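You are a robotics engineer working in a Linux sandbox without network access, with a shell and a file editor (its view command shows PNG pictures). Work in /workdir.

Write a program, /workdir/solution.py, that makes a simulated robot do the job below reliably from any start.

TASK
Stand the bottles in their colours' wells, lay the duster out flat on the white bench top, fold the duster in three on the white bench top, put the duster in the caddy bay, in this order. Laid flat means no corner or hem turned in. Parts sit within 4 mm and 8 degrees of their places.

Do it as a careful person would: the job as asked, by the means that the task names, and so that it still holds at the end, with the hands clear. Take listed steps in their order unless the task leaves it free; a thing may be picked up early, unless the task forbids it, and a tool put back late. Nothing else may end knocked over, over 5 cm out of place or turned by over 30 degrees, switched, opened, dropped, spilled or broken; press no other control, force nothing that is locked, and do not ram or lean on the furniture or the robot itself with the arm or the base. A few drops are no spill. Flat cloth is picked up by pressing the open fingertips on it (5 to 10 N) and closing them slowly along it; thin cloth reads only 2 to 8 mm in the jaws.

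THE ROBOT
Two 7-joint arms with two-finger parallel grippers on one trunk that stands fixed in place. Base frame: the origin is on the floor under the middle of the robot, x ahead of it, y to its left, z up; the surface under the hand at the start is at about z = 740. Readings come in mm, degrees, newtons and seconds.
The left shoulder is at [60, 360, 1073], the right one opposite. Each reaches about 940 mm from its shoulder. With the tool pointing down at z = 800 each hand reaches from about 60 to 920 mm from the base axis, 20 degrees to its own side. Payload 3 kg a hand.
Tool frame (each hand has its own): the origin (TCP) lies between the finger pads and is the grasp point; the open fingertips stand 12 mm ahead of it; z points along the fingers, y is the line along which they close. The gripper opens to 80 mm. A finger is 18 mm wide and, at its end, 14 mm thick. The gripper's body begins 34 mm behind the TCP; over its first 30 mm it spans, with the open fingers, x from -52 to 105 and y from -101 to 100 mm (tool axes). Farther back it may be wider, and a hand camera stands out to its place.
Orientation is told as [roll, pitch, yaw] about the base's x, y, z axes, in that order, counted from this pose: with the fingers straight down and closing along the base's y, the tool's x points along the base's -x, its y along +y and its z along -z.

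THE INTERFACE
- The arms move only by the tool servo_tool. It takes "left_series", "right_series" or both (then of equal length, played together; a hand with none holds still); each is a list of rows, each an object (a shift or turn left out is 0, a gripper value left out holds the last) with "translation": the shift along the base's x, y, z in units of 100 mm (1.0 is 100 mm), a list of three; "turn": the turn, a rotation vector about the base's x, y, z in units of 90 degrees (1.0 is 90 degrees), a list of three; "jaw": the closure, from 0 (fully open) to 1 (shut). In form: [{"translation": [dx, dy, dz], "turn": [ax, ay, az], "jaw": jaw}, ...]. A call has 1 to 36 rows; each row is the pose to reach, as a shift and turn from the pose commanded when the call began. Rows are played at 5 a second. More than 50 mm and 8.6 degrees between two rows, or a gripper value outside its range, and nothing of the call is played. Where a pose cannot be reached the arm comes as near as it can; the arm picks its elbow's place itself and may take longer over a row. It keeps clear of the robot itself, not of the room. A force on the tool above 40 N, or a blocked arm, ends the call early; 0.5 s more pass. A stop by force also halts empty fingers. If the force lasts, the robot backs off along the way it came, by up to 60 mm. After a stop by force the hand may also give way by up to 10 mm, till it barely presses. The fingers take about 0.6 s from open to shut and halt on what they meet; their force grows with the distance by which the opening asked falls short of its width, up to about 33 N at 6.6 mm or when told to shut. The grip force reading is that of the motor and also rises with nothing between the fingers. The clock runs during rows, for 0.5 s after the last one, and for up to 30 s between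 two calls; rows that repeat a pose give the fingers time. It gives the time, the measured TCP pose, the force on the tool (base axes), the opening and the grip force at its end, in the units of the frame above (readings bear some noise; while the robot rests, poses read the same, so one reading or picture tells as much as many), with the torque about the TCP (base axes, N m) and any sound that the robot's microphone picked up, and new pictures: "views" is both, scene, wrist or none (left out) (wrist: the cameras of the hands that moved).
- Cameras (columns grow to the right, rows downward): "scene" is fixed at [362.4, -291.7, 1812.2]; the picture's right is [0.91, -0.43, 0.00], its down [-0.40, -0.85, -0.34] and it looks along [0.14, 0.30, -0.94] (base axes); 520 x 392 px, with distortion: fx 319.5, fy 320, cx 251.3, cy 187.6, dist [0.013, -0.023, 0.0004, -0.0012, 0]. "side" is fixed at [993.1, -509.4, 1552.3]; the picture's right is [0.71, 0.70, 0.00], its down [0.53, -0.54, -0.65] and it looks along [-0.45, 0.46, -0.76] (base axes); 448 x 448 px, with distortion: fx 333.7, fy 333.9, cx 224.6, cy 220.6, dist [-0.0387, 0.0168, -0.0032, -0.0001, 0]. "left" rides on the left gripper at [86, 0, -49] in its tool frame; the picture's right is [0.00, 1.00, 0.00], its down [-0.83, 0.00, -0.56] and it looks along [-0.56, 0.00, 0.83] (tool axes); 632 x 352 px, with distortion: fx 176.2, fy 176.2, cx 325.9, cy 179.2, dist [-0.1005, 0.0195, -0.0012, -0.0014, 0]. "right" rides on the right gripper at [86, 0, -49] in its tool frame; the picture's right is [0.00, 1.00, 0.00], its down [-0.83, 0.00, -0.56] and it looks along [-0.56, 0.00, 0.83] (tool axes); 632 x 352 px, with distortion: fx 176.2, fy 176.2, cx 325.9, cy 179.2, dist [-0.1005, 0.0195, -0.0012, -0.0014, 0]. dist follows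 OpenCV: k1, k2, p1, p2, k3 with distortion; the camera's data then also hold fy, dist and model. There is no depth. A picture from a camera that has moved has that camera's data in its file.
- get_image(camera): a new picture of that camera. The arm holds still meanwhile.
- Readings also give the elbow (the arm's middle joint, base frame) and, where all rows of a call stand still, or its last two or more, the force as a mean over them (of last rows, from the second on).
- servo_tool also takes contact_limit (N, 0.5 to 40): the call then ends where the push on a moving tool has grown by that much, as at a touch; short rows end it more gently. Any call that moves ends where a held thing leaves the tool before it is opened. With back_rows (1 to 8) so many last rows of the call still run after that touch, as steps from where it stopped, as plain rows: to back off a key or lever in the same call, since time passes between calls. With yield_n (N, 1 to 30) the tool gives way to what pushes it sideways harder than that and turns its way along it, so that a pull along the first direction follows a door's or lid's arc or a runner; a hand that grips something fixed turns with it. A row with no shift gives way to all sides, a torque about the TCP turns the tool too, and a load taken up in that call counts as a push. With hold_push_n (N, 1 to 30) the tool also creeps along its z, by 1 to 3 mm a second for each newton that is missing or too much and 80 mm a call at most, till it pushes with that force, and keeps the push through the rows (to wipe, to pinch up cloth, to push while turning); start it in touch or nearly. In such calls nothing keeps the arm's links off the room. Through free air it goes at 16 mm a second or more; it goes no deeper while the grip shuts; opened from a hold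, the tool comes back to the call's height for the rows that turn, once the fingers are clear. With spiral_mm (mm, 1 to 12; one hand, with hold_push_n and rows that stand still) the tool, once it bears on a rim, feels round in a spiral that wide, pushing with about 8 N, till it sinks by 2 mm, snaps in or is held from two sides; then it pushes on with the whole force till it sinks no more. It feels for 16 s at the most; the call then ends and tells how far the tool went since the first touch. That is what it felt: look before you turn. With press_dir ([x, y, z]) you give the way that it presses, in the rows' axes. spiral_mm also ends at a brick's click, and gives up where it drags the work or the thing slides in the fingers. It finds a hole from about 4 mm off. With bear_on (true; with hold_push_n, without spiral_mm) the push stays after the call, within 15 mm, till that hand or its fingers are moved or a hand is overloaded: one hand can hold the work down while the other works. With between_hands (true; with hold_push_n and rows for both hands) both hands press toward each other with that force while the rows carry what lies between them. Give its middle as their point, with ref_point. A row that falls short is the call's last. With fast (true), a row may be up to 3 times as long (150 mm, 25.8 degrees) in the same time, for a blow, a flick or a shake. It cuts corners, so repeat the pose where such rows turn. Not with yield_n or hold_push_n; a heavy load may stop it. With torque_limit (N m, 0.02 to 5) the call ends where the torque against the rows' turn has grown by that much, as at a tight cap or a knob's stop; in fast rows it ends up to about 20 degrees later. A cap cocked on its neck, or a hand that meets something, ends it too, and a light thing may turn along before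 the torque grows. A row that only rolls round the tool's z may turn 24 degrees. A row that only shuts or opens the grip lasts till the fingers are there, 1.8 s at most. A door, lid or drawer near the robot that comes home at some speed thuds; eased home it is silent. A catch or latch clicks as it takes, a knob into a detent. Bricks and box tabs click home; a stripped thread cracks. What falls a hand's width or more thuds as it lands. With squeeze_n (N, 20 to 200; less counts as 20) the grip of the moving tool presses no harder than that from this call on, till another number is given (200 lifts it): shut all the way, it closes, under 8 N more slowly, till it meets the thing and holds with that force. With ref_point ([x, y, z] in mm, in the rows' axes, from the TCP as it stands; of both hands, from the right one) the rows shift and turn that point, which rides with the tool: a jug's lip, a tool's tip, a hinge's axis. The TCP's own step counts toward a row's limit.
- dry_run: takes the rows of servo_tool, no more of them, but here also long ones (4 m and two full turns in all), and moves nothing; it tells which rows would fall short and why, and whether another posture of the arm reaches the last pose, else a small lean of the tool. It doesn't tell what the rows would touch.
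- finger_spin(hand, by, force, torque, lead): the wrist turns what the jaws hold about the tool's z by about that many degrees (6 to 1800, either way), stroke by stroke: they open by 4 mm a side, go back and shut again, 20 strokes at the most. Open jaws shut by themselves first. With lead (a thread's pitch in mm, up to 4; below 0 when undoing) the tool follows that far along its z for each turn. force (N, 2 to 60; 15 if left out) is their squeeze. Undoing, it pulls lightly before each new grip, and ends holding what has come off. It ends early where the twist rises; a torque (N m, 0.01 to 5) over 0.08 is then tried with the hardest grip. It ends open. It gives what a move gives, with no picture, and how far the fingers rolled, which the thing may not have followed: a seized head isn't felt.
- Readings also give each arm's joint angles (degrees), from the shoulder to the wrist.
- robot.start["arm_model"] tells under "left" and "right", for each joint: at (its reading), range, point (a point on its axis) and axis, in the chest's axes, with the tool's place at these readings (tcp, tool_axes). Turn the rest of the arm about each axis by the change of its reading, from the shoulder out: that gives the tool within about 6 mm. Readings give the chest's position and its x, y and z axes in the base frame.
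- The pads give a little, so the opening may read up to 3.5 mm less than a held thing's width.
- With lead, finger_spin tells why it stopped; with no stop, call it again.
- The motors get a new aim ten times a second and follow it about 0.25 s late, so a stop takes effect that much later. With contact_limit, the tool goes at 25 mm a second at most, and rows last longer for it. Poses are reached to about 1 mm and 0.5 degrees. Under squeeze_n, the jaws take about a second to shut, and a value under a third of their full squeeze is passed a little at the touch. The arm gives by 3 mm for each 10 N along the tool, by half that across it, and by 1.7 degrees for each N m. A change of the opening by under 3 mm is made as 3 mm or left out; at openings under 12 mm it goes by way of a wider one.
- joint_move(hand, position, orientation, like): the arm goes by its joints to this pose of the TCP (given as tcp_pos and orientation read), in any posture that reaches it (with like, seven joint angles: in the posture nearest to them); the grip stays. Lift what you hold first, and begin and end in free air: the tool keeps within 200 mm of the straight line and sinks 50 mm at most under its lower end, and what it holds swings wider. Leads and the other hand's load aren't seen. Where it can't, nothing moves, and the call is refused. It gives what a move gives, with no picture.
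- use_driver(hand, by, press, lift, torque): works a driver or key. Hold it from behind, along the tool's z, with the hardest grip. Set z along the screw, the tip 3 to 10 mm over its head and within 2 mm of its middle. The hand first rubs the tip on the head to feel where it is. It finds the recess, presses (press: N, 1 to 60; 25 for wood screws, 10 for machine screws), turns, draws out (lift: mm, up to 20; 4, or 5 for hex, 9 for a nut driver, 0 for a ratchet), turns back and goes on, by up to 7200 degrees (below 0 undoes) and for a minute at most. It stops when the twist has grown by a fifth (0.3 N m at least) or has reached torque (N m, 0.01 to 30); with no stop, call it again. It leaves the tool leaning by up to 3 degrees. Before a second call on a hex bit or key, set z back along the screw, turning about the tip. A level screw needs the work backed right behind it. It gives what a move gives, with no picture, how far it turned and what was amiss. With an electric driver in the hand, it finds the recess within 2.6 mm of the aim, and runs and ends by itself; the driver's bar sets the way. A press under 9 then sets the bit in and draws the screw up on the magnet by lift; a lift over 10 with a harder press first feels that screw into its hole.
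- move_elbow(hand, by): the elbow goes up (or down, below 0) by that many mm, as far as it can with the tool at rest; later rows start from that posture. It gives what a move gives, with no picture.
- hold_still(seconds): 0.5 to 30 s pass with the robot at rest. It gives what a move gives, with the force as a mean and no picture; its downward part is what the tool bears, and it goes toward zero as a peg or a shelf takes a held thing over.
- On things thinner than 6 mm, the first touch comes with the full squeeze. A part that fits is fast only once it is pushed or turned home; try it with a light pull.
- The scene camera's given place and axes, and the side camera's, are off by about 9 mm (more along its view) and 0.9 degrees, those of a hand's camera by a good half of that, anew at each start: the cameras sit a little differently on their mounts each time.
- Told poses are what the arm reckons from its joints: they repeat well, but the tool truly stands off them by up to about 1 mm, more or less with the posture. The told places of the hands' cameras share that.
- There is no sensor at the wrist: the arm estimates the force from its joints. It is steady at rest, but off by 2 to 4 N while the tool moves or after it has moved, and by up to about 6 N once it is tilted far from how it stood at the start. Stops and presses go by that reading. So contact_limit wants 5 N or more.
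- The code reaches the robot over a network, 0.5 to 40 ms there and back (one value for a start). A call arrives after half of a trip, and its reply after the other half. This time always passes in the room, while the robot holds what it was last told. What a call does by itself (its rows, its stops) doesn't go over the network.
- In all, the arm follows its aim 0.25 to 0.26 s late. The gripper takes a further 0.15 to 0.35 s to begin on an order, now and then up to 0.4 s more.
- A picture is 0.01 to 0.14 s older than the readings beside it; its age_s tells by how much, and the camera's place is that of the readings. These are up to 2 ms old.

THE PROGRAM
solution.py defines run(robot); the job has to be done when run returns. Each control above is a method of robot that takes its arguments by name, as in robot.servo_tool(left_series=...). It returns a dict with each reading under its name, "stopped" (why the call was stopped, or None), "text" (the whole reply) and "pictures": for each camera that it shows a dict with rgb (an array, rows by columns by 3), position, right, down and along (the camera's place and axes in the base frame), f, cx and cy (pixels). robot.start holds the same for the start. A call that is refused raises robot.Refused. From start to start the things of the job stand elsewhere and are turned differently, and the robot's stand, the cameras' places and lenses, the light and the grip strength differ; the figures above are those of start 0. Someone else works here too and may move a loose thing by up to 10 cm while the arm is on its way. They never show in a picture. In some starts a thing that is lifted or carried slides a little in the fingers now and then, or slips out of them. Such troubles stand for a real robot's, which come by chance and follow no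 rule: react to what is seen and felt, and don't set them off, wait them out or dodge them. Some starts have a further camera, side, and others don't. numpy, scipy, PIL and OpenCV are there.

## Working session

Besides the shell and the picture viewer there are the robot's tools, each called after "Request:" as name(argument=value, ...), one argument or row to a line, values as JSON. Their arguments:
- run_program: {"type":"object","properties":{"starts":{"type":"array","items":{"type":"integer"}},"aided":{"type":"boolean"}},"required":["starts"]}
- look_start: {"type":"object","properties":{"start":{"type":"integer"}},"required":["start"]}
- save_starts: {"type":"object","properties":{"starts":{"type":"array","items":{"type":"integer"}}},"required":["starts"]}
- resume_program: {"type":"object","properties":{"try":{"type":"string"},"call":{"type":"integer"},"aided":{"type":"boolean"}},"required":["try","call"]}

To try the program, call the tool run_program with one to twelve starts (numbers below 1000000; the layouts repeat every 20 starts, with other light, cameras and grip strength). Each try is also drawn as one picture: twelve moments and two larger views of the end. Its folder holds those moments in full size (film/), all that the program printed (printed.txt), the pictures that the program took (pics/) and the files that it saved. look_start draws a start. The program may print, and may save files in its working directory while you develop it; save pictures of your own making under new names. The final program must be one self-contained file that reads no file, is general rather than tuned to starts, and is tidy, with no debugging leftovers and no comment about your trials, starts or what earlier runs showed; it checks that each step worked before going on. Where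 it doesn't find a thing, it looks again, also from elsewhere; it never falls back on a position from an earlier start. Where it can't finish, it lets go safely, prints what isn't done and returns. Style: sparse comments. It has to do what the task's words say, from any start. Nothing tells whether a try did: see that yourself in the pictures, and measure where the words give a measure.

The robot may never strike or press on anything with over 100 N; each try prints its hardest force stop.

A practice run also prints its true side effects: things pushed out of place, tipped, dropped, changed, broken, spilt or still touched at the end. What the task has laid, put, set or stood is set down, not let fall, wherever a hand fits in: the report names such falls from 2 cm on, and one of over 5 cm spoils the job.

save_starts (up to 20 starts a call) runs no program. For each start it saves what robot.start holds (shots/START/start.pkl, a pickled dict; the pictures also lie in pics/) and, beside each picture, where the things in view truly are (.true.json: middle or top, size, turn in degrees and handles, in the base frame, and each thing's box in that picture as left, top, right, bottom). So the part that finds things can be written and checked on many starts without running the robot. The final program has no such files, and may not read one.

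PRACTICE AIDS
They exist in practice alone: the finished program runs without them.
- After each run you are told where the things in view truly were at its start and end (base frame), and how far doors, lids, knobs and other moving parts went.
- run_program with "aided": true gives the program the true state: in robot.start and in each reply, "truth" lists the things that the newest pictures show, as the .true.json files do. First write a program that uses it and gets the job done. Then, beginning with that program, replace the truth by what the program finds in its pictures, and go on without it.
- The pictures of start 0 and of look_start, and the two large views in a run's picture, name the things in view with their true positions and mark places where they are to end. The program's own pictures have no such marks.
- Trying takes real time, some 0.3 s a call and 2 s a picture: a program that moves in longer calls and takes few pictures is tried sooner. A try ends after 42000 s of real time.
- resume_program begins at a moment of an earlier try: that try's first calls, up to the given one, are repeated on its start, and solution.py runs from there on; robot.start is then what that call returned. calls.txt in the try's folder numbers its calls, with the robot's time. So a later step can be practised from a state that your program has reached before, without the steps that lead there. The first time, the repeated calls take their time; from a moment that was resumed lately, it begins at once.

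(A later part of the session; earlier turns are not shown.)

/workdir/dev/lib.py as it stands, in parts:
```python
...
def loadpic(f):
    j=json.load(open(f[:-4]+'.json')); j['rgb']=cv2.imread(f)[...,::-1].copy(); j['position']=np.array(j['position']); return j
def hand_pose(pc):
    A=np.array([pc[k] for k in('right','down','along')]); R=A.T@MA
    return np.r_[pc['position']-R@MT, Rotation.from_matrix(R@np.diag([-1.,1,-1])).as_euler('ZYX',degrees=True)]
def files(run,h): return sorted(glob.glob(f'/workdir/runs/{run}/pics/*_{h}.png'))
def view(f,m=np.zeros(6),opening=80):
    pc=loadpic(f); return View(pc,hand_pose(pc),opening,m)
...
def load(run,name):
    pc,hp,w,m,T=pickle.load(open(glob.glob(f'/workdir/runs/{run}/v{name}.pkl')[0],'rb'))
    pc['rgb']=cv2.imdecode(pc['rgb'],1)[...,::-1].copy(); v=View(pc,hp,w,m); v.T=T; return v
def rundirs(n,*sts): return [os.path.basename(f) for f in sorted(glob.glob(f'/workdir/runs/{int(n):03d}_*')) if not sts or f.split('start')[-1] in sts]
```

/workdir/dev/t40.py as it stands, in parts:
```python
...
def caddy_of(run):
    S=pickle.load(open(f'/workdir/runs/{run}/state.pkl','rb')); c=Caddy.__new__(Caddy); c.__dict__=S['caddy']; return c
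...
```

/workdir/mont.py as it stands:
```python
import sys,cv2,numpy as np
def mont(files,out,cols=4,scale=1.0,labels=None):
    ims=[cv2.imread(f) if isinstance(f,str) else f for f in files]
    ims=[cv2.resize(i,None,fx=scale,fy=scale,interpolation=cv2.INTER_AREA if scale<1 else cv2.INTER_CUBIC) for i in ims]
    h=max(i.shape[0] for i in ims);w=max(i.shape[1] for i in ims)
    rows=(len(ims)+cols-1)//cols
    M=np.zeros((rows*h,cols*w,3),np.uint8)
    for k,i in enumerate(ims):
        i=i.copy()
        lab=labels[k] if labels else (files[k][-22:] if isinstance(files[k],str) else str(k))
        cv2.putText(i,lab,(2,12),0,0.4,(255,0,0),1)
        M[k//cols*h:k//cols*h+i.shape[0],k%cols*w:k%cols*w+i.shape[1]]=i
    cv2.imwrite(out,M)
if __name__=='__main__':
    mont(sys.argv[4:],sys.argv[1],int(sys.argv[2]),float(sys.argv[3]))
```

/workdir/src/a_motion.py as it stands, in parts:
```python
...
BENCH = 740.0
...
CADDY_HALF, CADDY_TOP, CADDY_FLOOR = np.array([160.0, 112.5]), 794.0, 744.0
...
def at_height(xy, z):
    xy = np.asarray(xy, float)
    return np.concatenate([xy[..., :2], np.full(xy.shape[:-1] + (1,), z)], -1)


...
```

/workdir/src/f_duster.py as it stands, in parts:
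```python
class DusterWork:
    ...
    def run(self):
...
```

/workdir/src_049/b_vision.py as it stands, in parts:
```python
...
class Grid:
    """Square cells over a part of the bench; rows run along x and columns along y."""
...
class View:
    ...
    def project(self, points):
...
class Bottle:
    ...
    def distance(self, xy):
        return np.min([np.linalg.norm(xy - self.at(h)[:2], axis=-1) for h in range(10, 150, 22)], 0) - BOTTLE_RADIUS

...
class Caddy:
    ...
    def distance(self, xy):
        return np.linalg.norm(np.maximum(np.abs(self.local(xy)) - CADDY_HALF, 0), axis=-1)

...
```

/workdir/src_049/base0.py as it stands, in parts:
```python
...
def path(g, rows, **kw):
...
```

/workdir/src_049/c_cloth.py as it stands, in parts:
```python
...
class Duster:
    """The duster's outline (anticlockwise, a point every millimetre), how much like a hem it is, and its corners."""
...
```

```bash
cd /workdir && cat dev/t51.py; cat src/c_cloth.py; tail -45 runs/052_start151/calls.txt | cut -c1-160
```

```text
from lib import *
from t40 import caddy_of
def rect(run,n,h='r',half=170,cell=0.8):
    v=load(run,f'{n:03d}{h}'); t=v.T['duster']; c=np.array(t['centre'][:2])
    g=Grid(c-half,c+half,cell); uv=v.project(at_height(g.xy,BENCH+6)).astype(np.float32)
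    im=cv2.remap(v.picture['rgb'][...,::-1].copy(),uv[...,0],uv[...,1],cv2.INTER_CUBIC)
    for k in t['own_corners']:
        p=((np.array(k[:2])-g.low)/cell).astype(int); cv2.circle(im,(int(p[1]),int(p[0])),3,(255,0,0),1)
    im=im[::-1,::-1].copy(); cv2.putText(im,f'{run[-3:]} {n}',(4,14),0,0.5,(0,0,0),1); return im
if __name__=='__main__':
    L=[rect(rundirs(a.split(':')[0],a.split(':')[1])[0],int(a.split(':')[2])) for a in sys.argv[1:]]
    while len(L)%4: L.append(L[0]*0)
    cv2.imwrite('/tmp/o.png',np.vstack([np.hstack(L[i:i+4]) for i in range(0,len(L),4)]))


def cloth_mask(views, grid, caddy, z=BENCH + 4):
    """The largest red patch on the bench or in the bay on which the views agree."""
    layers = np.array([view.sample(view.colour('red'), at_height(grid.xy, z)) for view in views])
    seen = np.isfinite(layers).any(0)
    red = seen & (np.nan_to_num(layers, nan=1).min(0) > 0.5)
    red &= (caddy.distance(grid.xy) > 200) | (caddy.local(grid.xy)[..., 1] > BAY_ROW - BAY_HALF[1])
    labels, count = ndimage.label(ndimage.binary_opening(red))
    sizes = np.bincount(labels.ravel())[1:] * grid.cell ** 2
    if not count or sizes.max() < 3500:
        return np.zeros_like(red)
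    return ndimage.binary_fill_holes(labels == 1 + sizes.argmax())


def without_notches(mask, span):
    closed = mask.astype(np.uint8)
    for angle in range(0, 180, 9):
        stroke = np.zeros((span + 1,) * 2, np.uint8)
        cv2.line(stroke, *(np.round(span / 2 * (1 + side * toward(angle))).astype(int) for side in (-1, 1)), 1)
        closed |= cv2.morphologyEx(mask.astype(np.uint8), cv2.MORPH_CLOSE, stroke | stroke[::-1, ::-1])
    return closed


class Duster:
    """The duster's outline (anticlockwise, a point every millimetre), how much like a hem it is, and its corners."""

    def __init__(self, views, near, caddy, z=BENCH + 3):
        grid = Grid(near - 330, near + 330, 1.0)
        mask = cloth_mask(views, grid, caddy, z)
        if not mask.any():
            raise Retry
        contour = max(cv2.findContours(without_notches(mask, 38), cv2.RETR_EXTERNAL, cv2.CHAIN_APPROX_NONE)[0], key=len)
        rim = ndimage.gaussian_filter1d(grid.low + contour[:, 0, ::-1], 2, axis=0, mode='wrap')
        run = np.cumsum(np.linalg.norm(rim - np.roll(rim, 1, 0), axis=1))
        self.outline = np.stack([np.interp(np.arange(run[-1]), run, axis, period=run[-1]) for axis in rim.T], 1)
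        self.polygon = self.outline.astype(np.float32)
        self.area = cv2.contourArea(self.polygon)

        middle, size, turn = cv2.minAreaRect(self.polygon)
        self.middle, (self.width, self.length) = np.array(middle), sorted(size)
        self.long_axis = toward(turn + 90 * (size[1] > size[0]))

        hue = known_mean([view.sample((view.hue + 180) % 360 + view.hidden, at_height(grid.xy, z)) for view in views])
        self.grid, self.mask = grid, mask
        self.hem_map = ramp(np.nan_to_num(hue - np.median(hue[mask])), 1.5, 3.5) * mask
        self.inward = across((np.roll(self.outline, -3, 0) - np.roll(self.outline, 3, 0)).T).T / 6
        band = self.outline + 2.5 * self.inward
        shown = np.flatnonzero(grid.read(mask, band))
        self.hem = np.interp(np.arange(len(band)), shown, grid.read(self.hem_map, band[shown]), period=len(band))

        ahead = heading((np.roll(self.outline, -20, 0) - self.outline).T)
        self.bend = bend = (ahead - np.roll(ahead, 20) + 180) % 360 - 180
        self.corners = np.flatnonzero((bend == ndimage.maximum_filter1d(bend, 51, mode='wrap')) & (bend > 35))

    def part(self, start, length):
        return (start + np.arange(0, length, np.sign(length))) % len(self.outline)

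    def depth(self, xy):
        return cv2.pointPolygonTest(self.polygon, (float(xy[0]), float(xy[1])), True)

    def corner(self, index, way=1, skip=5):
        """A corner's tip, the way along the side that leaves it anticlockwise (1) or clockwise (-1), and inward."""
        lines = []
        for sense in (way, -way):
            points = self.outline[self.part(index + skip * sense, 28 * sense)]
            lines.append((points.mean(0), unit(points[14:].mean(0) - points[:14].mean(0))))
        along = lines[0][1]
        normals = np.array([across(direction) for _, direction in lines])
        offsets = [(point - self.outline[index]) @ normal for (point, _), normal in zip(lines, normals)]
        tip = self.outline[index] + np.linalg.solve(normals.T @ normals + 0.05 * np.eye(2), offsets @ normals)
        return tip, along, way * across(along)

    def likeliest_corner(self):
        return self.outline[(ndimage.uniform_filter1d(self.hem, 50, mode='wrap') + self.bend / 150).argmax()]

    def blunt_corners(self):
        return [index for index in self.corners if self.depth(self.corner(index, skip=24)[0]) < -8]

    def hold(self, index, way, bite):
        """Where, and at which yaw, both fingertips stand on the cloth beside a corner, closing across its side."""
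        tip, along, inward = self.corner(index, way)
        places = [tip + run * along + (bite.inset + bite.opening / 2) * inward for run in range(bite.run, 50, 3)]
        on_cloth = (xy for xy in places if self.depth(xy + (bite.opening / 2 + 7) * inward) > 9)
        return next(on_cloth, places[-1]), heading(along)

    def sides(self):
        """Pairs of corners, with a score for being the two ends of one hem, the best first."""
        found = []
        for a, b in itertools.permutations(self.corners, 2):
            length, chord = (b - a) % len(self.outline), np.linalg.norm(self.outline[b] - self.outline[a])
            if 90 < chord < 1.1 * DUSTER_LENGTH and length < len(self.outline) / 2:
                ends = sum(self.hem[self.part(k + 4 * way, 30 * way)].mean() for k in (a, b) for way in (1, -1))
                misfit = max(DUSTER_WIDTH - chord, 0) / 200 + max(length - DUSTER_LENGTH, 0) / 40
                found.append((4 * self.hem[self.part(a, length)].mean() + ends - misfit, a, b))
        return sorted(found, reverse=True)

    def openness(self):
        return self.area / (DUSTER_LENGTH * DUSTER_WIDTH)

    def creases(self):
        """The stretches of the outline that are a fold rather than hem."""
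        labels, count = ndimage.label(ndimage.uniform_filter1d(self.hem, 8, mode='wrap') < 0.3)
        cut_off = [self.part(index - 20, 40) for index in self.blunt_corners()]
        stretches = (np.flatnonzero(labels == k + 1) for k in range(count))
        return [stretch for stretch in stretches if len(stretch) > 28 or np.isin(stretch, cut_off).any()]

    def turned_under(self, a, b):
        """Whether the folds away from this side mostly have their flap, with its hem, hidden underneath."""
        rays = self.outline + np.arange(7, 80)[:, None, None] * self.inward
        inner = ndimage.distance_transform_edt(self.mask) > 8
        on_top = self.grid.read(blur(self.hem_map, 1.5) * inner, rays).max(0) > 0.6
        free = self.part(b, (a - b) % len(self.outline))
        return sum(np.isin(stretch, free).sum() * np.sign(0.5 - on_top[stretch].mean()) for stretch in self.creases()) > 0

    def flap(self, direction):
        """How far the top layer reaches in this direction from its fold to its hem."""
        rays = self.outline[self.inward @ direction > 0.9] + np.arange(8, 130)[:, None, None] * direction
        ended = (self.grid.read(blur(self.hem_map, 1.5), rays) > 0.5) | ~self.grid.read(self.mask, rays)
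        return 8 + np.median(np.cumprod(~ended, 0).sum(0))
173 419.7 s servo_tool
174 425.2 s servo_tool
175 426.1 s servo_tool
176 429.9 s servo_tool
177 431.2 s servo_tool
178 434.1 s servo_tool
179 438.0 s servo_tool
180 440.3 s servo_tool
181 440.4 s dry_run
182 444.1 s servo_tool
183 446.1 s servo_tool
184 447.8 s servo_tool
185 449.5 s servo_tool
186 455.0 s servo_tool
187 455.9 s servo_tool
188 460.3 s servo_tool
189 461.8 s servo_tool
190 465.1 s servo_tool
191 469.1 s servo_tool
192 471.2 s servo_tool
193 472.0 s servo_tool
194 475.5 s servo_tool
195 477.4 s servo_tool
196 481.4 s servo_tool
197 484.6 s servo_tool
198 487.0 s servo_tool
199 488.7 s servo_tool
200 491.1 s servo_tool
201 492.2 s servo_tool
202 499.9 s servo_tool
203 500.8 s servo_tool
204 508.1 s servo_tool
205 509.2 s servo_tool
206 510.7 s servo_tool
207 512.0 s servo_tool
208 515.5 s servo_tool
209 517.5 s servo_tool
210 523.9 s servo_tool
211 526.1 s servo_tool
212 527.8 s servo_tool
213 529.3 s servo_tool
214 531.0 s servo_tool
215 534.5 s servo_tool
216 536.4 s servo_tool
217 539.3 s servo_tool
```

```bash
cd /workdir && cat > dev/t60.py <<'E'
from lib import *
def rect(v,c,half,z,cell=1.25):
    g=Grid(c-half,c+half,cell); uv=v.project(at_height(g.xy,z)).astype(np.float32)
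    return cv2.remap(v.picture['rgb'][...,::-1].copy(),uv[...,0],uv[...,1],cv2.INTER_CUBIC)[::-1,::-1].copy()
def stages(run):
    F=files(run,'right'); P=[hand_pose(loadpic(f)) for f in F]
    looks=[f for f,p in zip(F,P) if abs(p[2]-965)<6 and abs(p[3]-90)<4 and abs(p[4]-20)<4]
    bay=[f for f,p in zip(F,P) if abs(p[2]-990)<6 and abs(p[3])<4 and abs(p[4]-10)<4]
    out=[]
    for f,half in ((looks[-4],(155,165)),(looks[-3],(110,165)),(looks[-1],(70,165))):
        v=view(f); out.append(np.rot90(rect(v,v.hand_pose[:2]-(0,55),np.array(half),BENCH+4)))
    v=view(bay[-1]); out.append(rect(v,v.hand_pose[:2]+(20,-73),np.array((165,80)),BENCH+12))
    im=np.hstack(out).copy(); cv2.putText(im,run.split('start')[1],(4,14),0,0.5,(0,0,0),1); return im
if __name__=='__main__':
    L=[stages(r) for r in rundirs(*sys.argv[1:])]
    while len(L)%3: L.append(L[0]*0)
    cv2.imwrite('/tmp/o.png',np.vstack([np.hstack(L[i:i+3]) for i in range(0,len(L),3)]))
E
cd dev && python t60.py 52
```

```text
Traceback (most recent call last):
  File "/workdir/dev/t60.py", line 15, in <module>
    L=[stages(r) for r in rundirs(*sys.argv[1:])]
       ~~~~~~^^^
  File "/workdir/dev/t60.py", line 13, in stages
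    im=np.hstack(out).copy(); cv2.putText(im,run.split('start')[1],(4,14),0,0.5,(0,0,0),1); return im
       ~~~~~~~~~^^^^^
ValueError: all the input array dimensions except for the concatenation axis must match exactly, but along dimension 0, the array at index 0 has size 264 and the array at index 3 has size 265
```

View /tmp/o.png

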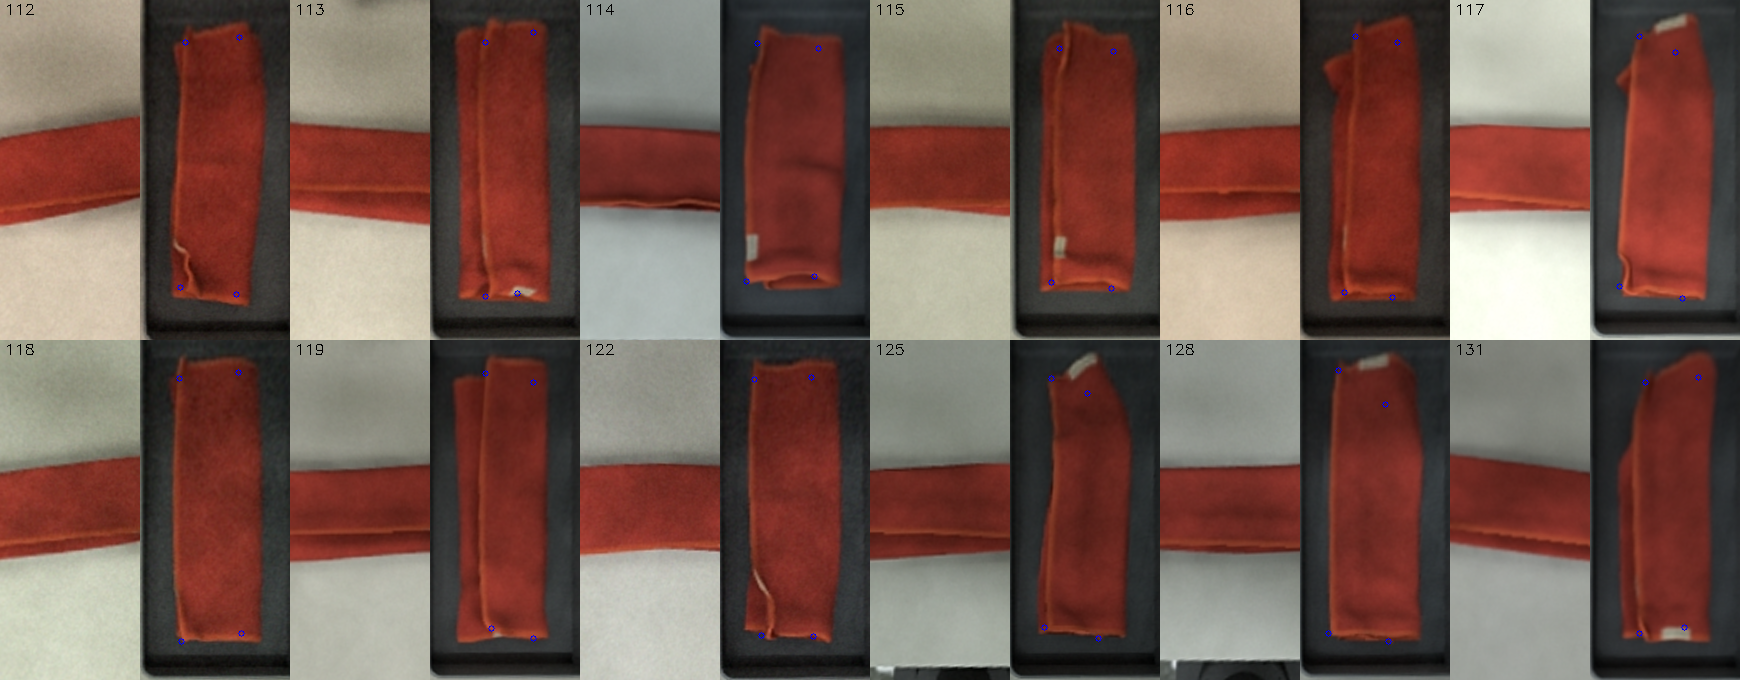

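```bash
cd /workdir/dev && sed -i 's/im=np.hstack(out).copy()/im=np.hstack([o[:264,:o.shape[1]\/\/8*8] for o in out]).copy()/' t60.py && python t60.py 52
```

```text
(no output)
```

View /tmp/o.png

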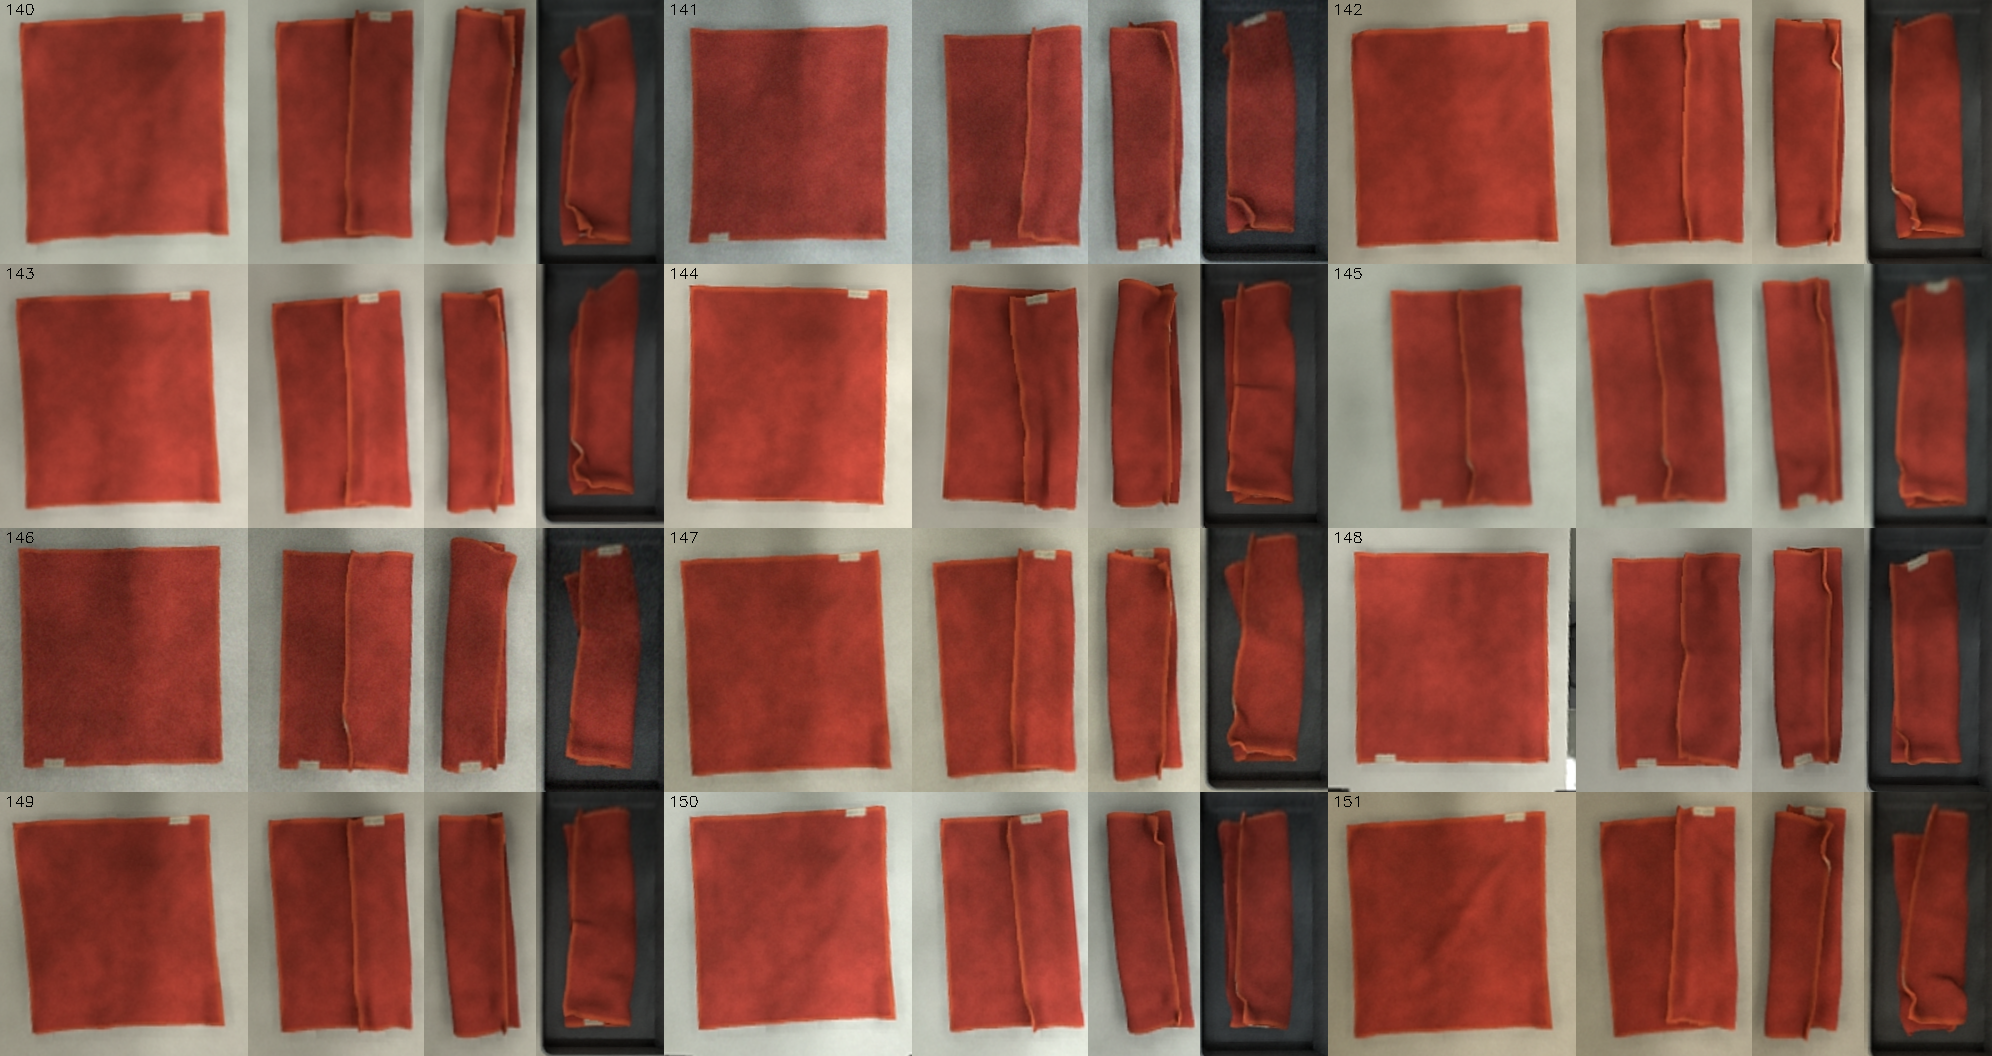

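```bash
cd /workdir/dev && cat > t61.py <<'E'
from lib import *
L=[]
for run in rundirs(*sys.argv[1:]):
    f=files(run,'right')[-1]; v=view(f)
    c=v.project(at_height(v.hand_pose[:2]+(-190,27),BENCH+12)).astype(int)
    im=v.picture['rgb'][max(c[1]-70,0):,c[0]-55:c[0]+55,::-1][:150]
    im=cv2.resize(im,None,fx=3,fy=3,interpolation=cv2.INTER_CUBIC); cv2.putText(im,run.split('start')[1],(4,14),0,0.5,(0,255,255),1); L.append(im)
while len(L)%6: L.append(L[0]*0)
cv2.imwrite('/tmp/o.png',np.vstack([np.hstack(L[i:i+6]) for i in range(0,len(L),6)]))
E
python t61.py 52
```

```text
(no output)
```

View /tmp/o.png

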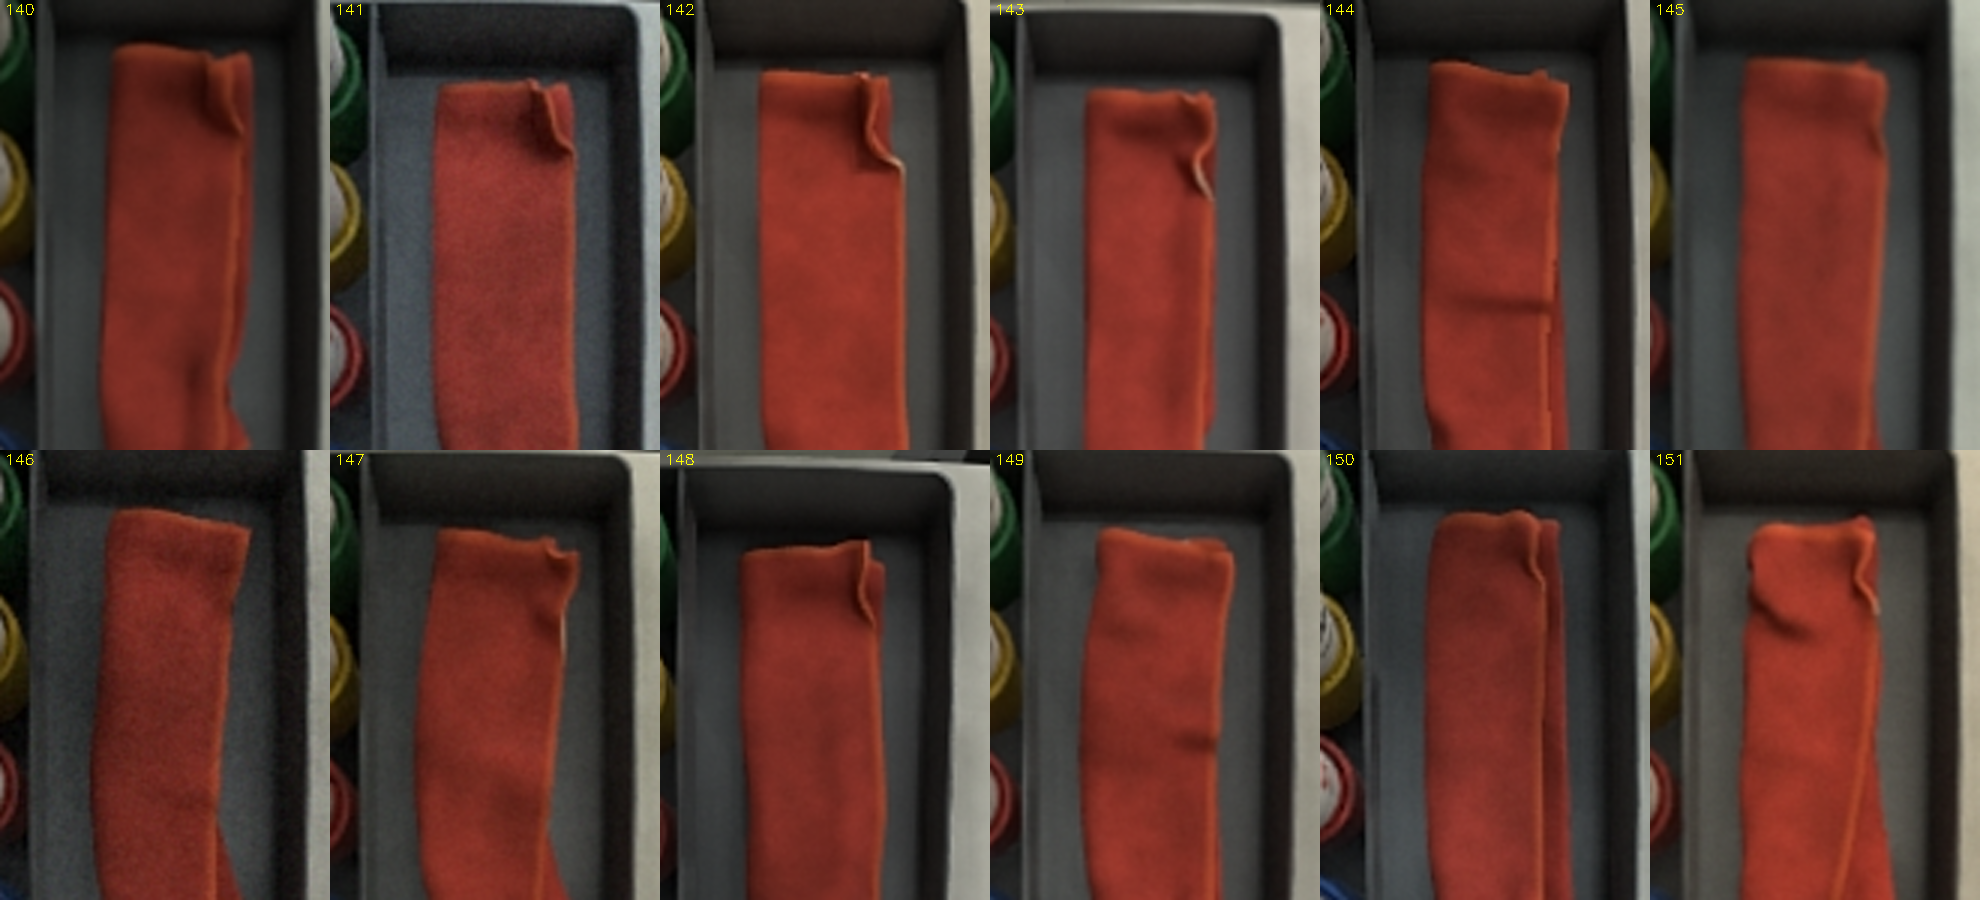

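```bash
cd /workdir/dev && cat > t62.py <<'E'
from t60 import *
L=[]
for run in rundirs(*sys.argv[1:]):
    F=files(run,'right'); P=[hand_pose(loadpic(f)) for f in F]
    bay=[f for f,p in zip(F,P) if abs(p[2]-990)<6 and abs(p[3])<4 and abs(p[4]-10)<4]
    for f in bay[1:] if len(F)>20 else bay:
        v=view(f); im=rect(v,v.hand_pose[:2]+(20,-73),np.array((165,80)),BENCH+12,1.0)[:330,:160].copy()
        cv2.putText(im,run.split('start')[1]+' '+os.path.basename(f)[:3],(4,14),0,0.5,(0,255,255),1); L.append(im)
while len(L)%12: L.append(L[0]*0)
cv2.imwrite('/tmp/o.png',np.vstack([np.hstack(L[i:i+12]) for i in range(0,len(L),12)]))
E
python t62.py 52; cd ..; cat src/debug.py src/run_x.py src/run_all.py
```

```text
import time, pickle, traceback, sys
np.set_printoptions(precision=1, suppress=True, linewidth=190)
LOG = open('log.txt', 'w')
def log(*a): print(*a, file=LOG, flush=True)
def fmt(x):
    if isinstance(x, Bottle): return f'<{x.colour} {x.cap} ax{(x.axis*57.3)[:2]} q={x.quality:.2f}>'
    if isinstance(x, np.ndarray): return str(x).replace('\n', '') if x.size < 40 else f'arr{x.shape}'
    if isinstance(x, (list, tuple)): return '[' + ','.join(fmt(y) for y in x[:9]) + ']'
    if isinstance(x, dict): return '{' + ','.join(f'{k}:{fmt(v)}' for k, v in x.items()) + '}'
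    if isinstance(x, (float, np.floating)): return f'{x:.2f}'
    if isinstance(x, View): return 'V%s' % getattr(x, 'n', '')
    if hasattr(x, 'dbg'): return x.dbg()
    return str(x)[:40]
DEPTH = [0]; G = {}
def trace(cls, name, pre=True):
    f = getattr(cls, name) if cls else globals()[name]
    def w(*a, **k):
        args = fmt(a[1:] if cls else a)
        if pre: log('  ' * DEPTH[0] + f'{name}{args}')
        DEPTH[0] += 1
        try: r = f(*a, **k)
        except (Retry, Failed) as e:
            if not hasattr(e, 'seen'):
                e.seen = 1; tb = traceback.extract_tb(e.__traceback__)[-1]; m = f'!! {type(e).__name__} {e} in {tb.name}:{tb.lineno} call {G["n"]}'; log(m); print(f'!{tb.name}@{G["n"]}', end=' ')
            raise
        finally: DEPTH[0] -= 1
        if r is not None or not pre: log('  ' * DEPTH[0] + f'{name}{"" if pre else args} -> {fmt(r)}')
        return r
    if cls: setattr(cls, name, w)
    else: globals()[name] = w
class Spy:
    def __init__(s, robot): s.r = robot; s.start = robot.start; s.Refused = robot.Refused; G['n'] = G.get('n0', 0); G['spy'] = s; s.T = {}
    def __getattr__(s, name):
        def call(**k):
            r = getattr(s.r, name)(**k); G['n'] += 1
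            if name == 'dry_run': log('  ' * DEPTH[0] + f'#{G["n"]} dry', {a: str(b)[:200] for a, b in r.items() if 'short' in a}); return r
            t = '  ' * DEPTH[0] + f'#{G["n"]} t={r.get("time")} '
            for h in HANDS:
                if h + '_series' in k: t += f'{h[0]}{len(k[h+"_series"])} {np.array(r[h+"_tcp_pos"])}{np.array(r[h+"_orientation"])[::-1].round()} F{np.array(r[h+"_contact_force"]).round()} w={r[h+"_gripper_width"]} q3={r[h+"_joint angles"][2]:.0f} '
            extra = {a: str(b)[:150] for a, b in r.items() if a not in s.start and a not in ('text', 'stopped', 'truth', 'pictures') and 'mean' not in a and 'allow' not in a and 'stop' not in a}
            log(t, (r['stopped'] or '')[:110], extra or '')
            if r['stopped'] and 'left the tool' in r['stopped']: print(f'SLIP@{G["n"]}', end=' ')
            if r.get('pictures'):
                for th in r.get('truth', []):
                    key = th.get('own_corners') or [th.get('centre'), th.get('tilt')]
                    if s.T.get(th['name'], (None,))[0] != key and 'centre' in th: log('  ' * DEPTH[0] + '   TRUE', th['name'], th['centre'], th.get('tilt', ''), th.get('own_corners', ''), th.get('lies_open', ''), th.get('top_z', ''))
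                    s.T[th['name']] = (key, th)
            return r
        return call
_view = Bench.view
def view(self, hand):
    v = _view(self, hand); v.n = f'{G["n"]}{hand[0]}'
    pickle.dump(({**v.picture, 'rgb': cv2.imencode('.png', v.picture['rgb'][..., ::-1])[1]}, v.hand_pose, self.arms.width(hand), self.mounts[hand], {k: t[1] for k, t in G['spy'].T.items()}), open(f'v{G["n"]:03d}{hand[0]}.pkl', 'wb'))
    return v
Bench.view = view
def save_state(bench, name='state.pkl'):
    pickle.dump(dict(mounts=bench.mounts, edge=bench.edge, leaflet=bench.leaflet, caddy=bench.caddy.__dict__, n=G['n']), open(name, 'wb'))
for n in ('advance', 'pick', 'carry', 'in_hand', 'set_down', 'insert', 'stand_up', 'let_go', 'relay', 'make_room', 'lay_at', 'can_swing'): trace(BottleWork, n)
for n in ('survey', 'route', 'free_spot'): trace(Bench, n)
for n in ('fit_well', 'find_bottle', 'find_leaflet', 'find_edge', 'fit_mount'): trace(None, n, False)
trace(Caddy, 'follow')
def _dbg(s): return f'<D mid{s.middle} {s.length:.0f}x{s.width:.0f} ax{heading(s.long_axis):.0f} open={s.openness():.3f} nc={len(s.corners)} hem={s.hem.mean():.2f}>'
Duster.dbg = _dbg
for n in [n for n, f in vars(DusterWork).items() if callable(f) and n not in ('__init__', 'carry', 'spot', 'run', 'holds', 'has_room', 'press', 'release', 'grips', 'abreast', 'hoist', 'thirds', 'can_take', 'plan_fold', 'in_place')]: trace(DusterWork, n)
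_look = DusterWork.look
def look(self, *a, **k):
    d = _look(self, *a, **k); t = G['spy'].T.get('duster', (0, {}))[1]
    print(f'L{G["n"]} {d.length:.0f}x{d.width:.0f} o={d.openness():.2f}/{t.get("lies_open")} c{len(d.corners)} k{sum(map(len, d.creases()))} b{len(d.blunt_corners())} z{t.get("top_z", 740) - 740:.0f}', end='; ')
    G.setdefault('looks', []).append((G['n'], d.middle)); pickle.dump(G['looks'], open('looks.pkl', 'wb'))
    return d
DusterWork.look = look
def _say(name, f):
    g = getattr(DusterWork, name)
    def w(self, *a, **k):
        print(f(*a), end=' '); return g(self, *a, **k)
    setattr(DusterWork, name, w)
_say('drag', lambda *a: 'DRAG'); _say('smooth', lambda *a: 'SMOOTH'); _say('fold', lambda *a: 'FOLD'); _say('hang_out', lambda *a: 'HANG'); _say('stow', lambda *a: 'STOW')
_say('take', lambda g, i: '<%.0f>' % heading(-across(g['left'][2] - g['right'][2])))
_say('spread', lambda *a: 'FLIP' if a[-1] else 'SAME')
_flap = Duster.flap
def flap(self, d):
    r = _flap(self, d); print(f'flap {r:.0f}', end=' '); return r
Duster.flap = flap
_init = Duster.__init__
def init(self, views, near, caddy, z=BENCH + 3):
    _init(self, views, near, caddy, z)
    if z > BENCH + 5:
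        t = G['spy'].T.get('duster', (0, {'centre': [0, 0]}))[1]
        print('BAY', (caddy.local(self.middle) - (0, BAY_ROW)).round(), (caddy.local(t['centre']) - (0, BAY_ROW)).round(), f'{self.length:.0f}x{self.width:.0f} a{heading(self.long_axis):.0f}', t.get('lies_open'), end='; ')
Duster.__init__ = init
def xfold(arms, bench, d, stage, par):
    duster, sense = d.duster, 1 - 2 * stage
    a, b = (duster.corners[(duster.outline[duster.corners] @ (sense, side * sense)).argmin()] for side in (-1, 1))
    along = unit(duster.outline[b] - duster.outline[a]); inward = across(along)
    ends = sorted(((a, 1), (b, -1)), key=lambda e: -duster.outline[e[0]][1])
    skew = par.get('skew', 0); s, m = par.get('at', (15, 19))
    places, ways = {}, {}
    def shot():
        arms.stay(HANDS, views='wrist'); [bench.view(h) for h in HANDS]
    def plan(tips):
        for hand, (index, way), tip in zip(HANDS, ends, tips):
            xy = tip + s * way * along + m * inward; yaw = wrist_yaw(hand, heading(way * along))
            places[hand] = pose(xy, BENCH + 14, yaw - way * skew)
            ways[hand] = np.array([pose(xy + run * inward + slack * way * along, BENCH + z, yaw - way * sk, pitch, -way * lean)
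                                   for run, z, lean, sk, pitch, slack in [(list(r) + [0, 0, 0])[:6] for r in par['fold'][stage]]])
    tips = [duster.corner(i, w)[0] for i, w in ends]; plan(tips)
    views = bench.look({hand: [place + 140 * UP, place + 70 * UP] for hand, place in places.items()}, opening=par.get('open', 30))
    for k, view in enumerate(views):
        close = Duster([view], tips[k], bench.caddy)
        gaps = np.linalg.norm(close.outline[close.corners] - tips[k], axis=1)
        if gaps.min() < 10: tips[k] = close.corner(close.corners[gaps.argmin()])[0]
    plan(tips)
    d.pinch(places); print([arms.width(h) for h in HANDS], end=' ')
    n = par.get('n', 3)
    d.carry({hand: way[:n] for hand, way in ways.items()}, step=9); print([arms.width(h) for h in HANDS], end=' '); shot()
    arms.stay(HANDS, opening=par.get('rel', 50), views='wrist'); [bench.view(h) for h in HANDS]
    arms.move({hand: way[n:] for hand, way in ways.items()}, step=par.get('step', 8))
    d.near = d.near + inward * d.depth / 6
    d.look(); d.duster.flap((sense, 0))
def xwipe(arms, bench, d, stage, par):
    duster, sense = d.duster, 1 - 2 * stage
    a, b = (duster.corners[(duster.outline[duster.corners] @ (sense, side * sense)).argmin()] for side in (-1, 1))
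    along = unit(duster.outline[b] - duster.outline[a]); inward = across(along)
    ends = sorted(((a, 1), (b, -1)), key=lambda e: -duster.outline[e[0]][1])
    flap = duster.flap((sense, 0))
    ways = {hand: np.array([pose(duster.outline[index] + par.get('side', 30) * way * along + (flap + run) * inward, BENCH + z, wrist_yaw(hand, heading(way * along)), 0, -way * lean)
                   for run, z, lean in par['wipe']]) for hand, (index, way) in zip(HANDS, ends)}
    arms.move({h: w[0] + 100 * UP for h, w in ways.items()}, opening=par.get('wopen', 0), views='wrist'); [bench.view(h) for h in HANDS]
    arms.move({h: w[:2] for h, w in ways.items()}, step=(25, 6), views='wrist'); [bench.view(h) for h in HANDS]
    arms.move({h: w[2:3] for h, w in ways.items()}, step=par.get('wstep', 6), views='wrist'); [bench.view(h) for h in HANDS]
    arms.move({h: w[3:] for h, w in ways.items()}, step=par.get('wstep', 6))
    d.look(); d.duster.flap((sense, 0))
def run(robot):
    import json
    P = json.load(open('/workdir/dev/par.json')); par = P['list'][P['k'] % len(P['list'])]; P['k'] += 1; json.dump(P, open('/workdir/dev/par.json', 'w'))
    print(par.get('name'), end=' ')
    arms, bench, d = resume(robot, P['run'])
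    d.near = d.spot(); duster = d.look()
    crosswise = abs(duster.long_axis[1]) > 0.7
    d.span, d.depth = (DUSTER_LENGTH, DUSTER_WIDTH)[::1 if crosswise else -1]
    try:
        for stage in range(len(par['fold'])): 
            xfold(arms, bench, d, stage, par)
            if 'wipe' in par: xwipe(arms, bench, d, stage, par)
    except Retry: pass
def run(robot):
    t0 = time.time()
    arms = Arms(Spy(robot)); bench = Bench(arms)
    try:
        bench.explore(); save_state(bench)
        work = BottleWork(arms, bench); work.run()
        save_state(bench); work = DusterWork(arms, bench)
        print('seated', G['n'], work.spot(), end='; ')
        work.run()
        arms.park(*HANDS)
    except (Failed, Retry) as e: print('failed', e)
    print('real', round(time.time() - t0))
```

View /tmp/o.png

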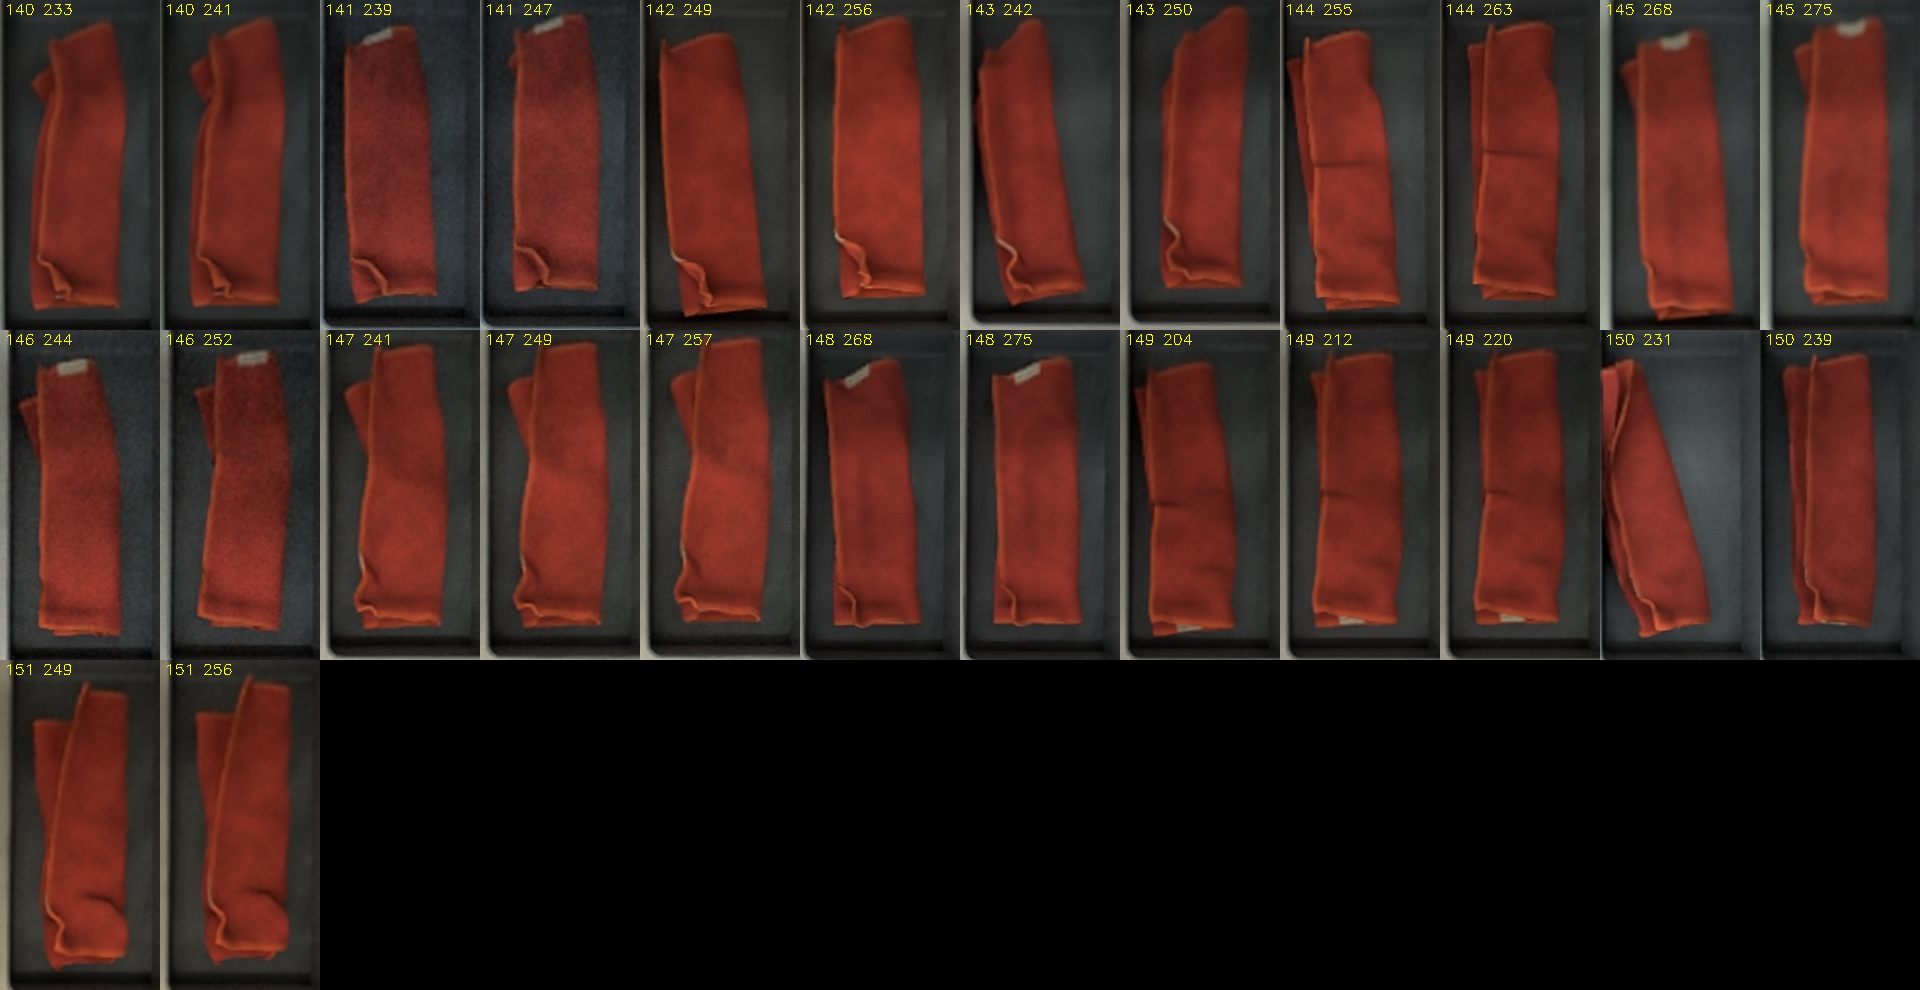

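```bash
cd /workdir && grep -oh "STOW BAY[^;]*" runs/049_*/printed.txt runs/050_*/printed.txt | cut -c10-60 | paste - - ; cd dev; cat t40.py | head -12; cat > t63.py <<'E'
from lib import *
from t40 import caddy_of
R=[]
for run in rundirs(49)+rundirs(50):
    ns=sorted(int(os.path.basename(f)[1:4]) for f in glob.glob(f'/workdir/runs/{run}/v*r.pkl'))
    caddy=caddy_of(run)
    for pair in (ns[-2:],ns[-4:-2]):
        V=[load(run,f'{n:03d}r') for n in pair]; t=np.array(V[0].T['duster']['centre'][:2])
        if caddy.distance(t)>0: continue
        d=Duster(V,t,caddy,CADDY_FLOOR+10)
        c=d.grid.xy[d.mask].mean(0)
        R.append(np.r_[d.middle-t,c-t])
R=np.array(R); print(len(R),R.mean(0),R.std(0),np.abs(R-R.mean(0)).max(0))
for a in (0.25,.5,.75,1,1.25,1.5):
    E=R[:,:2]*(1-a)+a*R[:,2:]; print(a,E.mean(0),E.std(0),np.linalg.norm(E-E.mean(0),axis=1).max())
E
python t63.py
```

```text
from lib import *
import re
def surveys(run):
    L=open(f'/workdir/runs/{run}/log.txt').read()
    return [[x[1:].zfill(4) for x in m.split(',')] for m in re.findall(r'find_leaflet\[\[(V\d[^\]]*)\]',L)]
def caddy_of(run):
    S=pickle.load(open(f'/workdir/runs/{run}/state.pkl','rb')); c=Caddy.__new__(Caddy); c.__dict__=S['caddy']; return c
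if __name__=='__main__':
  for run in rundirs(46):
    c=caddy_of(run)
    for names in [[f'00{k}{h}' for k in (2,3,4,5) for h in 'lr']]+surveys(run)[:1]:
        V=[load(run,n) for n in names]; T=V[-1].T; out=[]
48 [2.59 1.15 0.89 0.49] [1.74 1.62 2.97 1.43] [3.67 3.63 7.68 2.8 ]
0.25 [2.16 0.99] [1.49 1.5 ] 3.8630954996604645
0.5 [1.74 0.82] [1.7  1.42] 4.26585307165709
0.75 [1.32 0.66] [2.26 1.4 ] 5.29408954601694
1 [0.89 0.49] [2.97 1.43] 7.68833278065057
1.25 [0.47 0.33] [3.75 1.52] 10.083593583065525
1.5 [0.05 0.16] [4.56 1.66] 12.479286034404696
```

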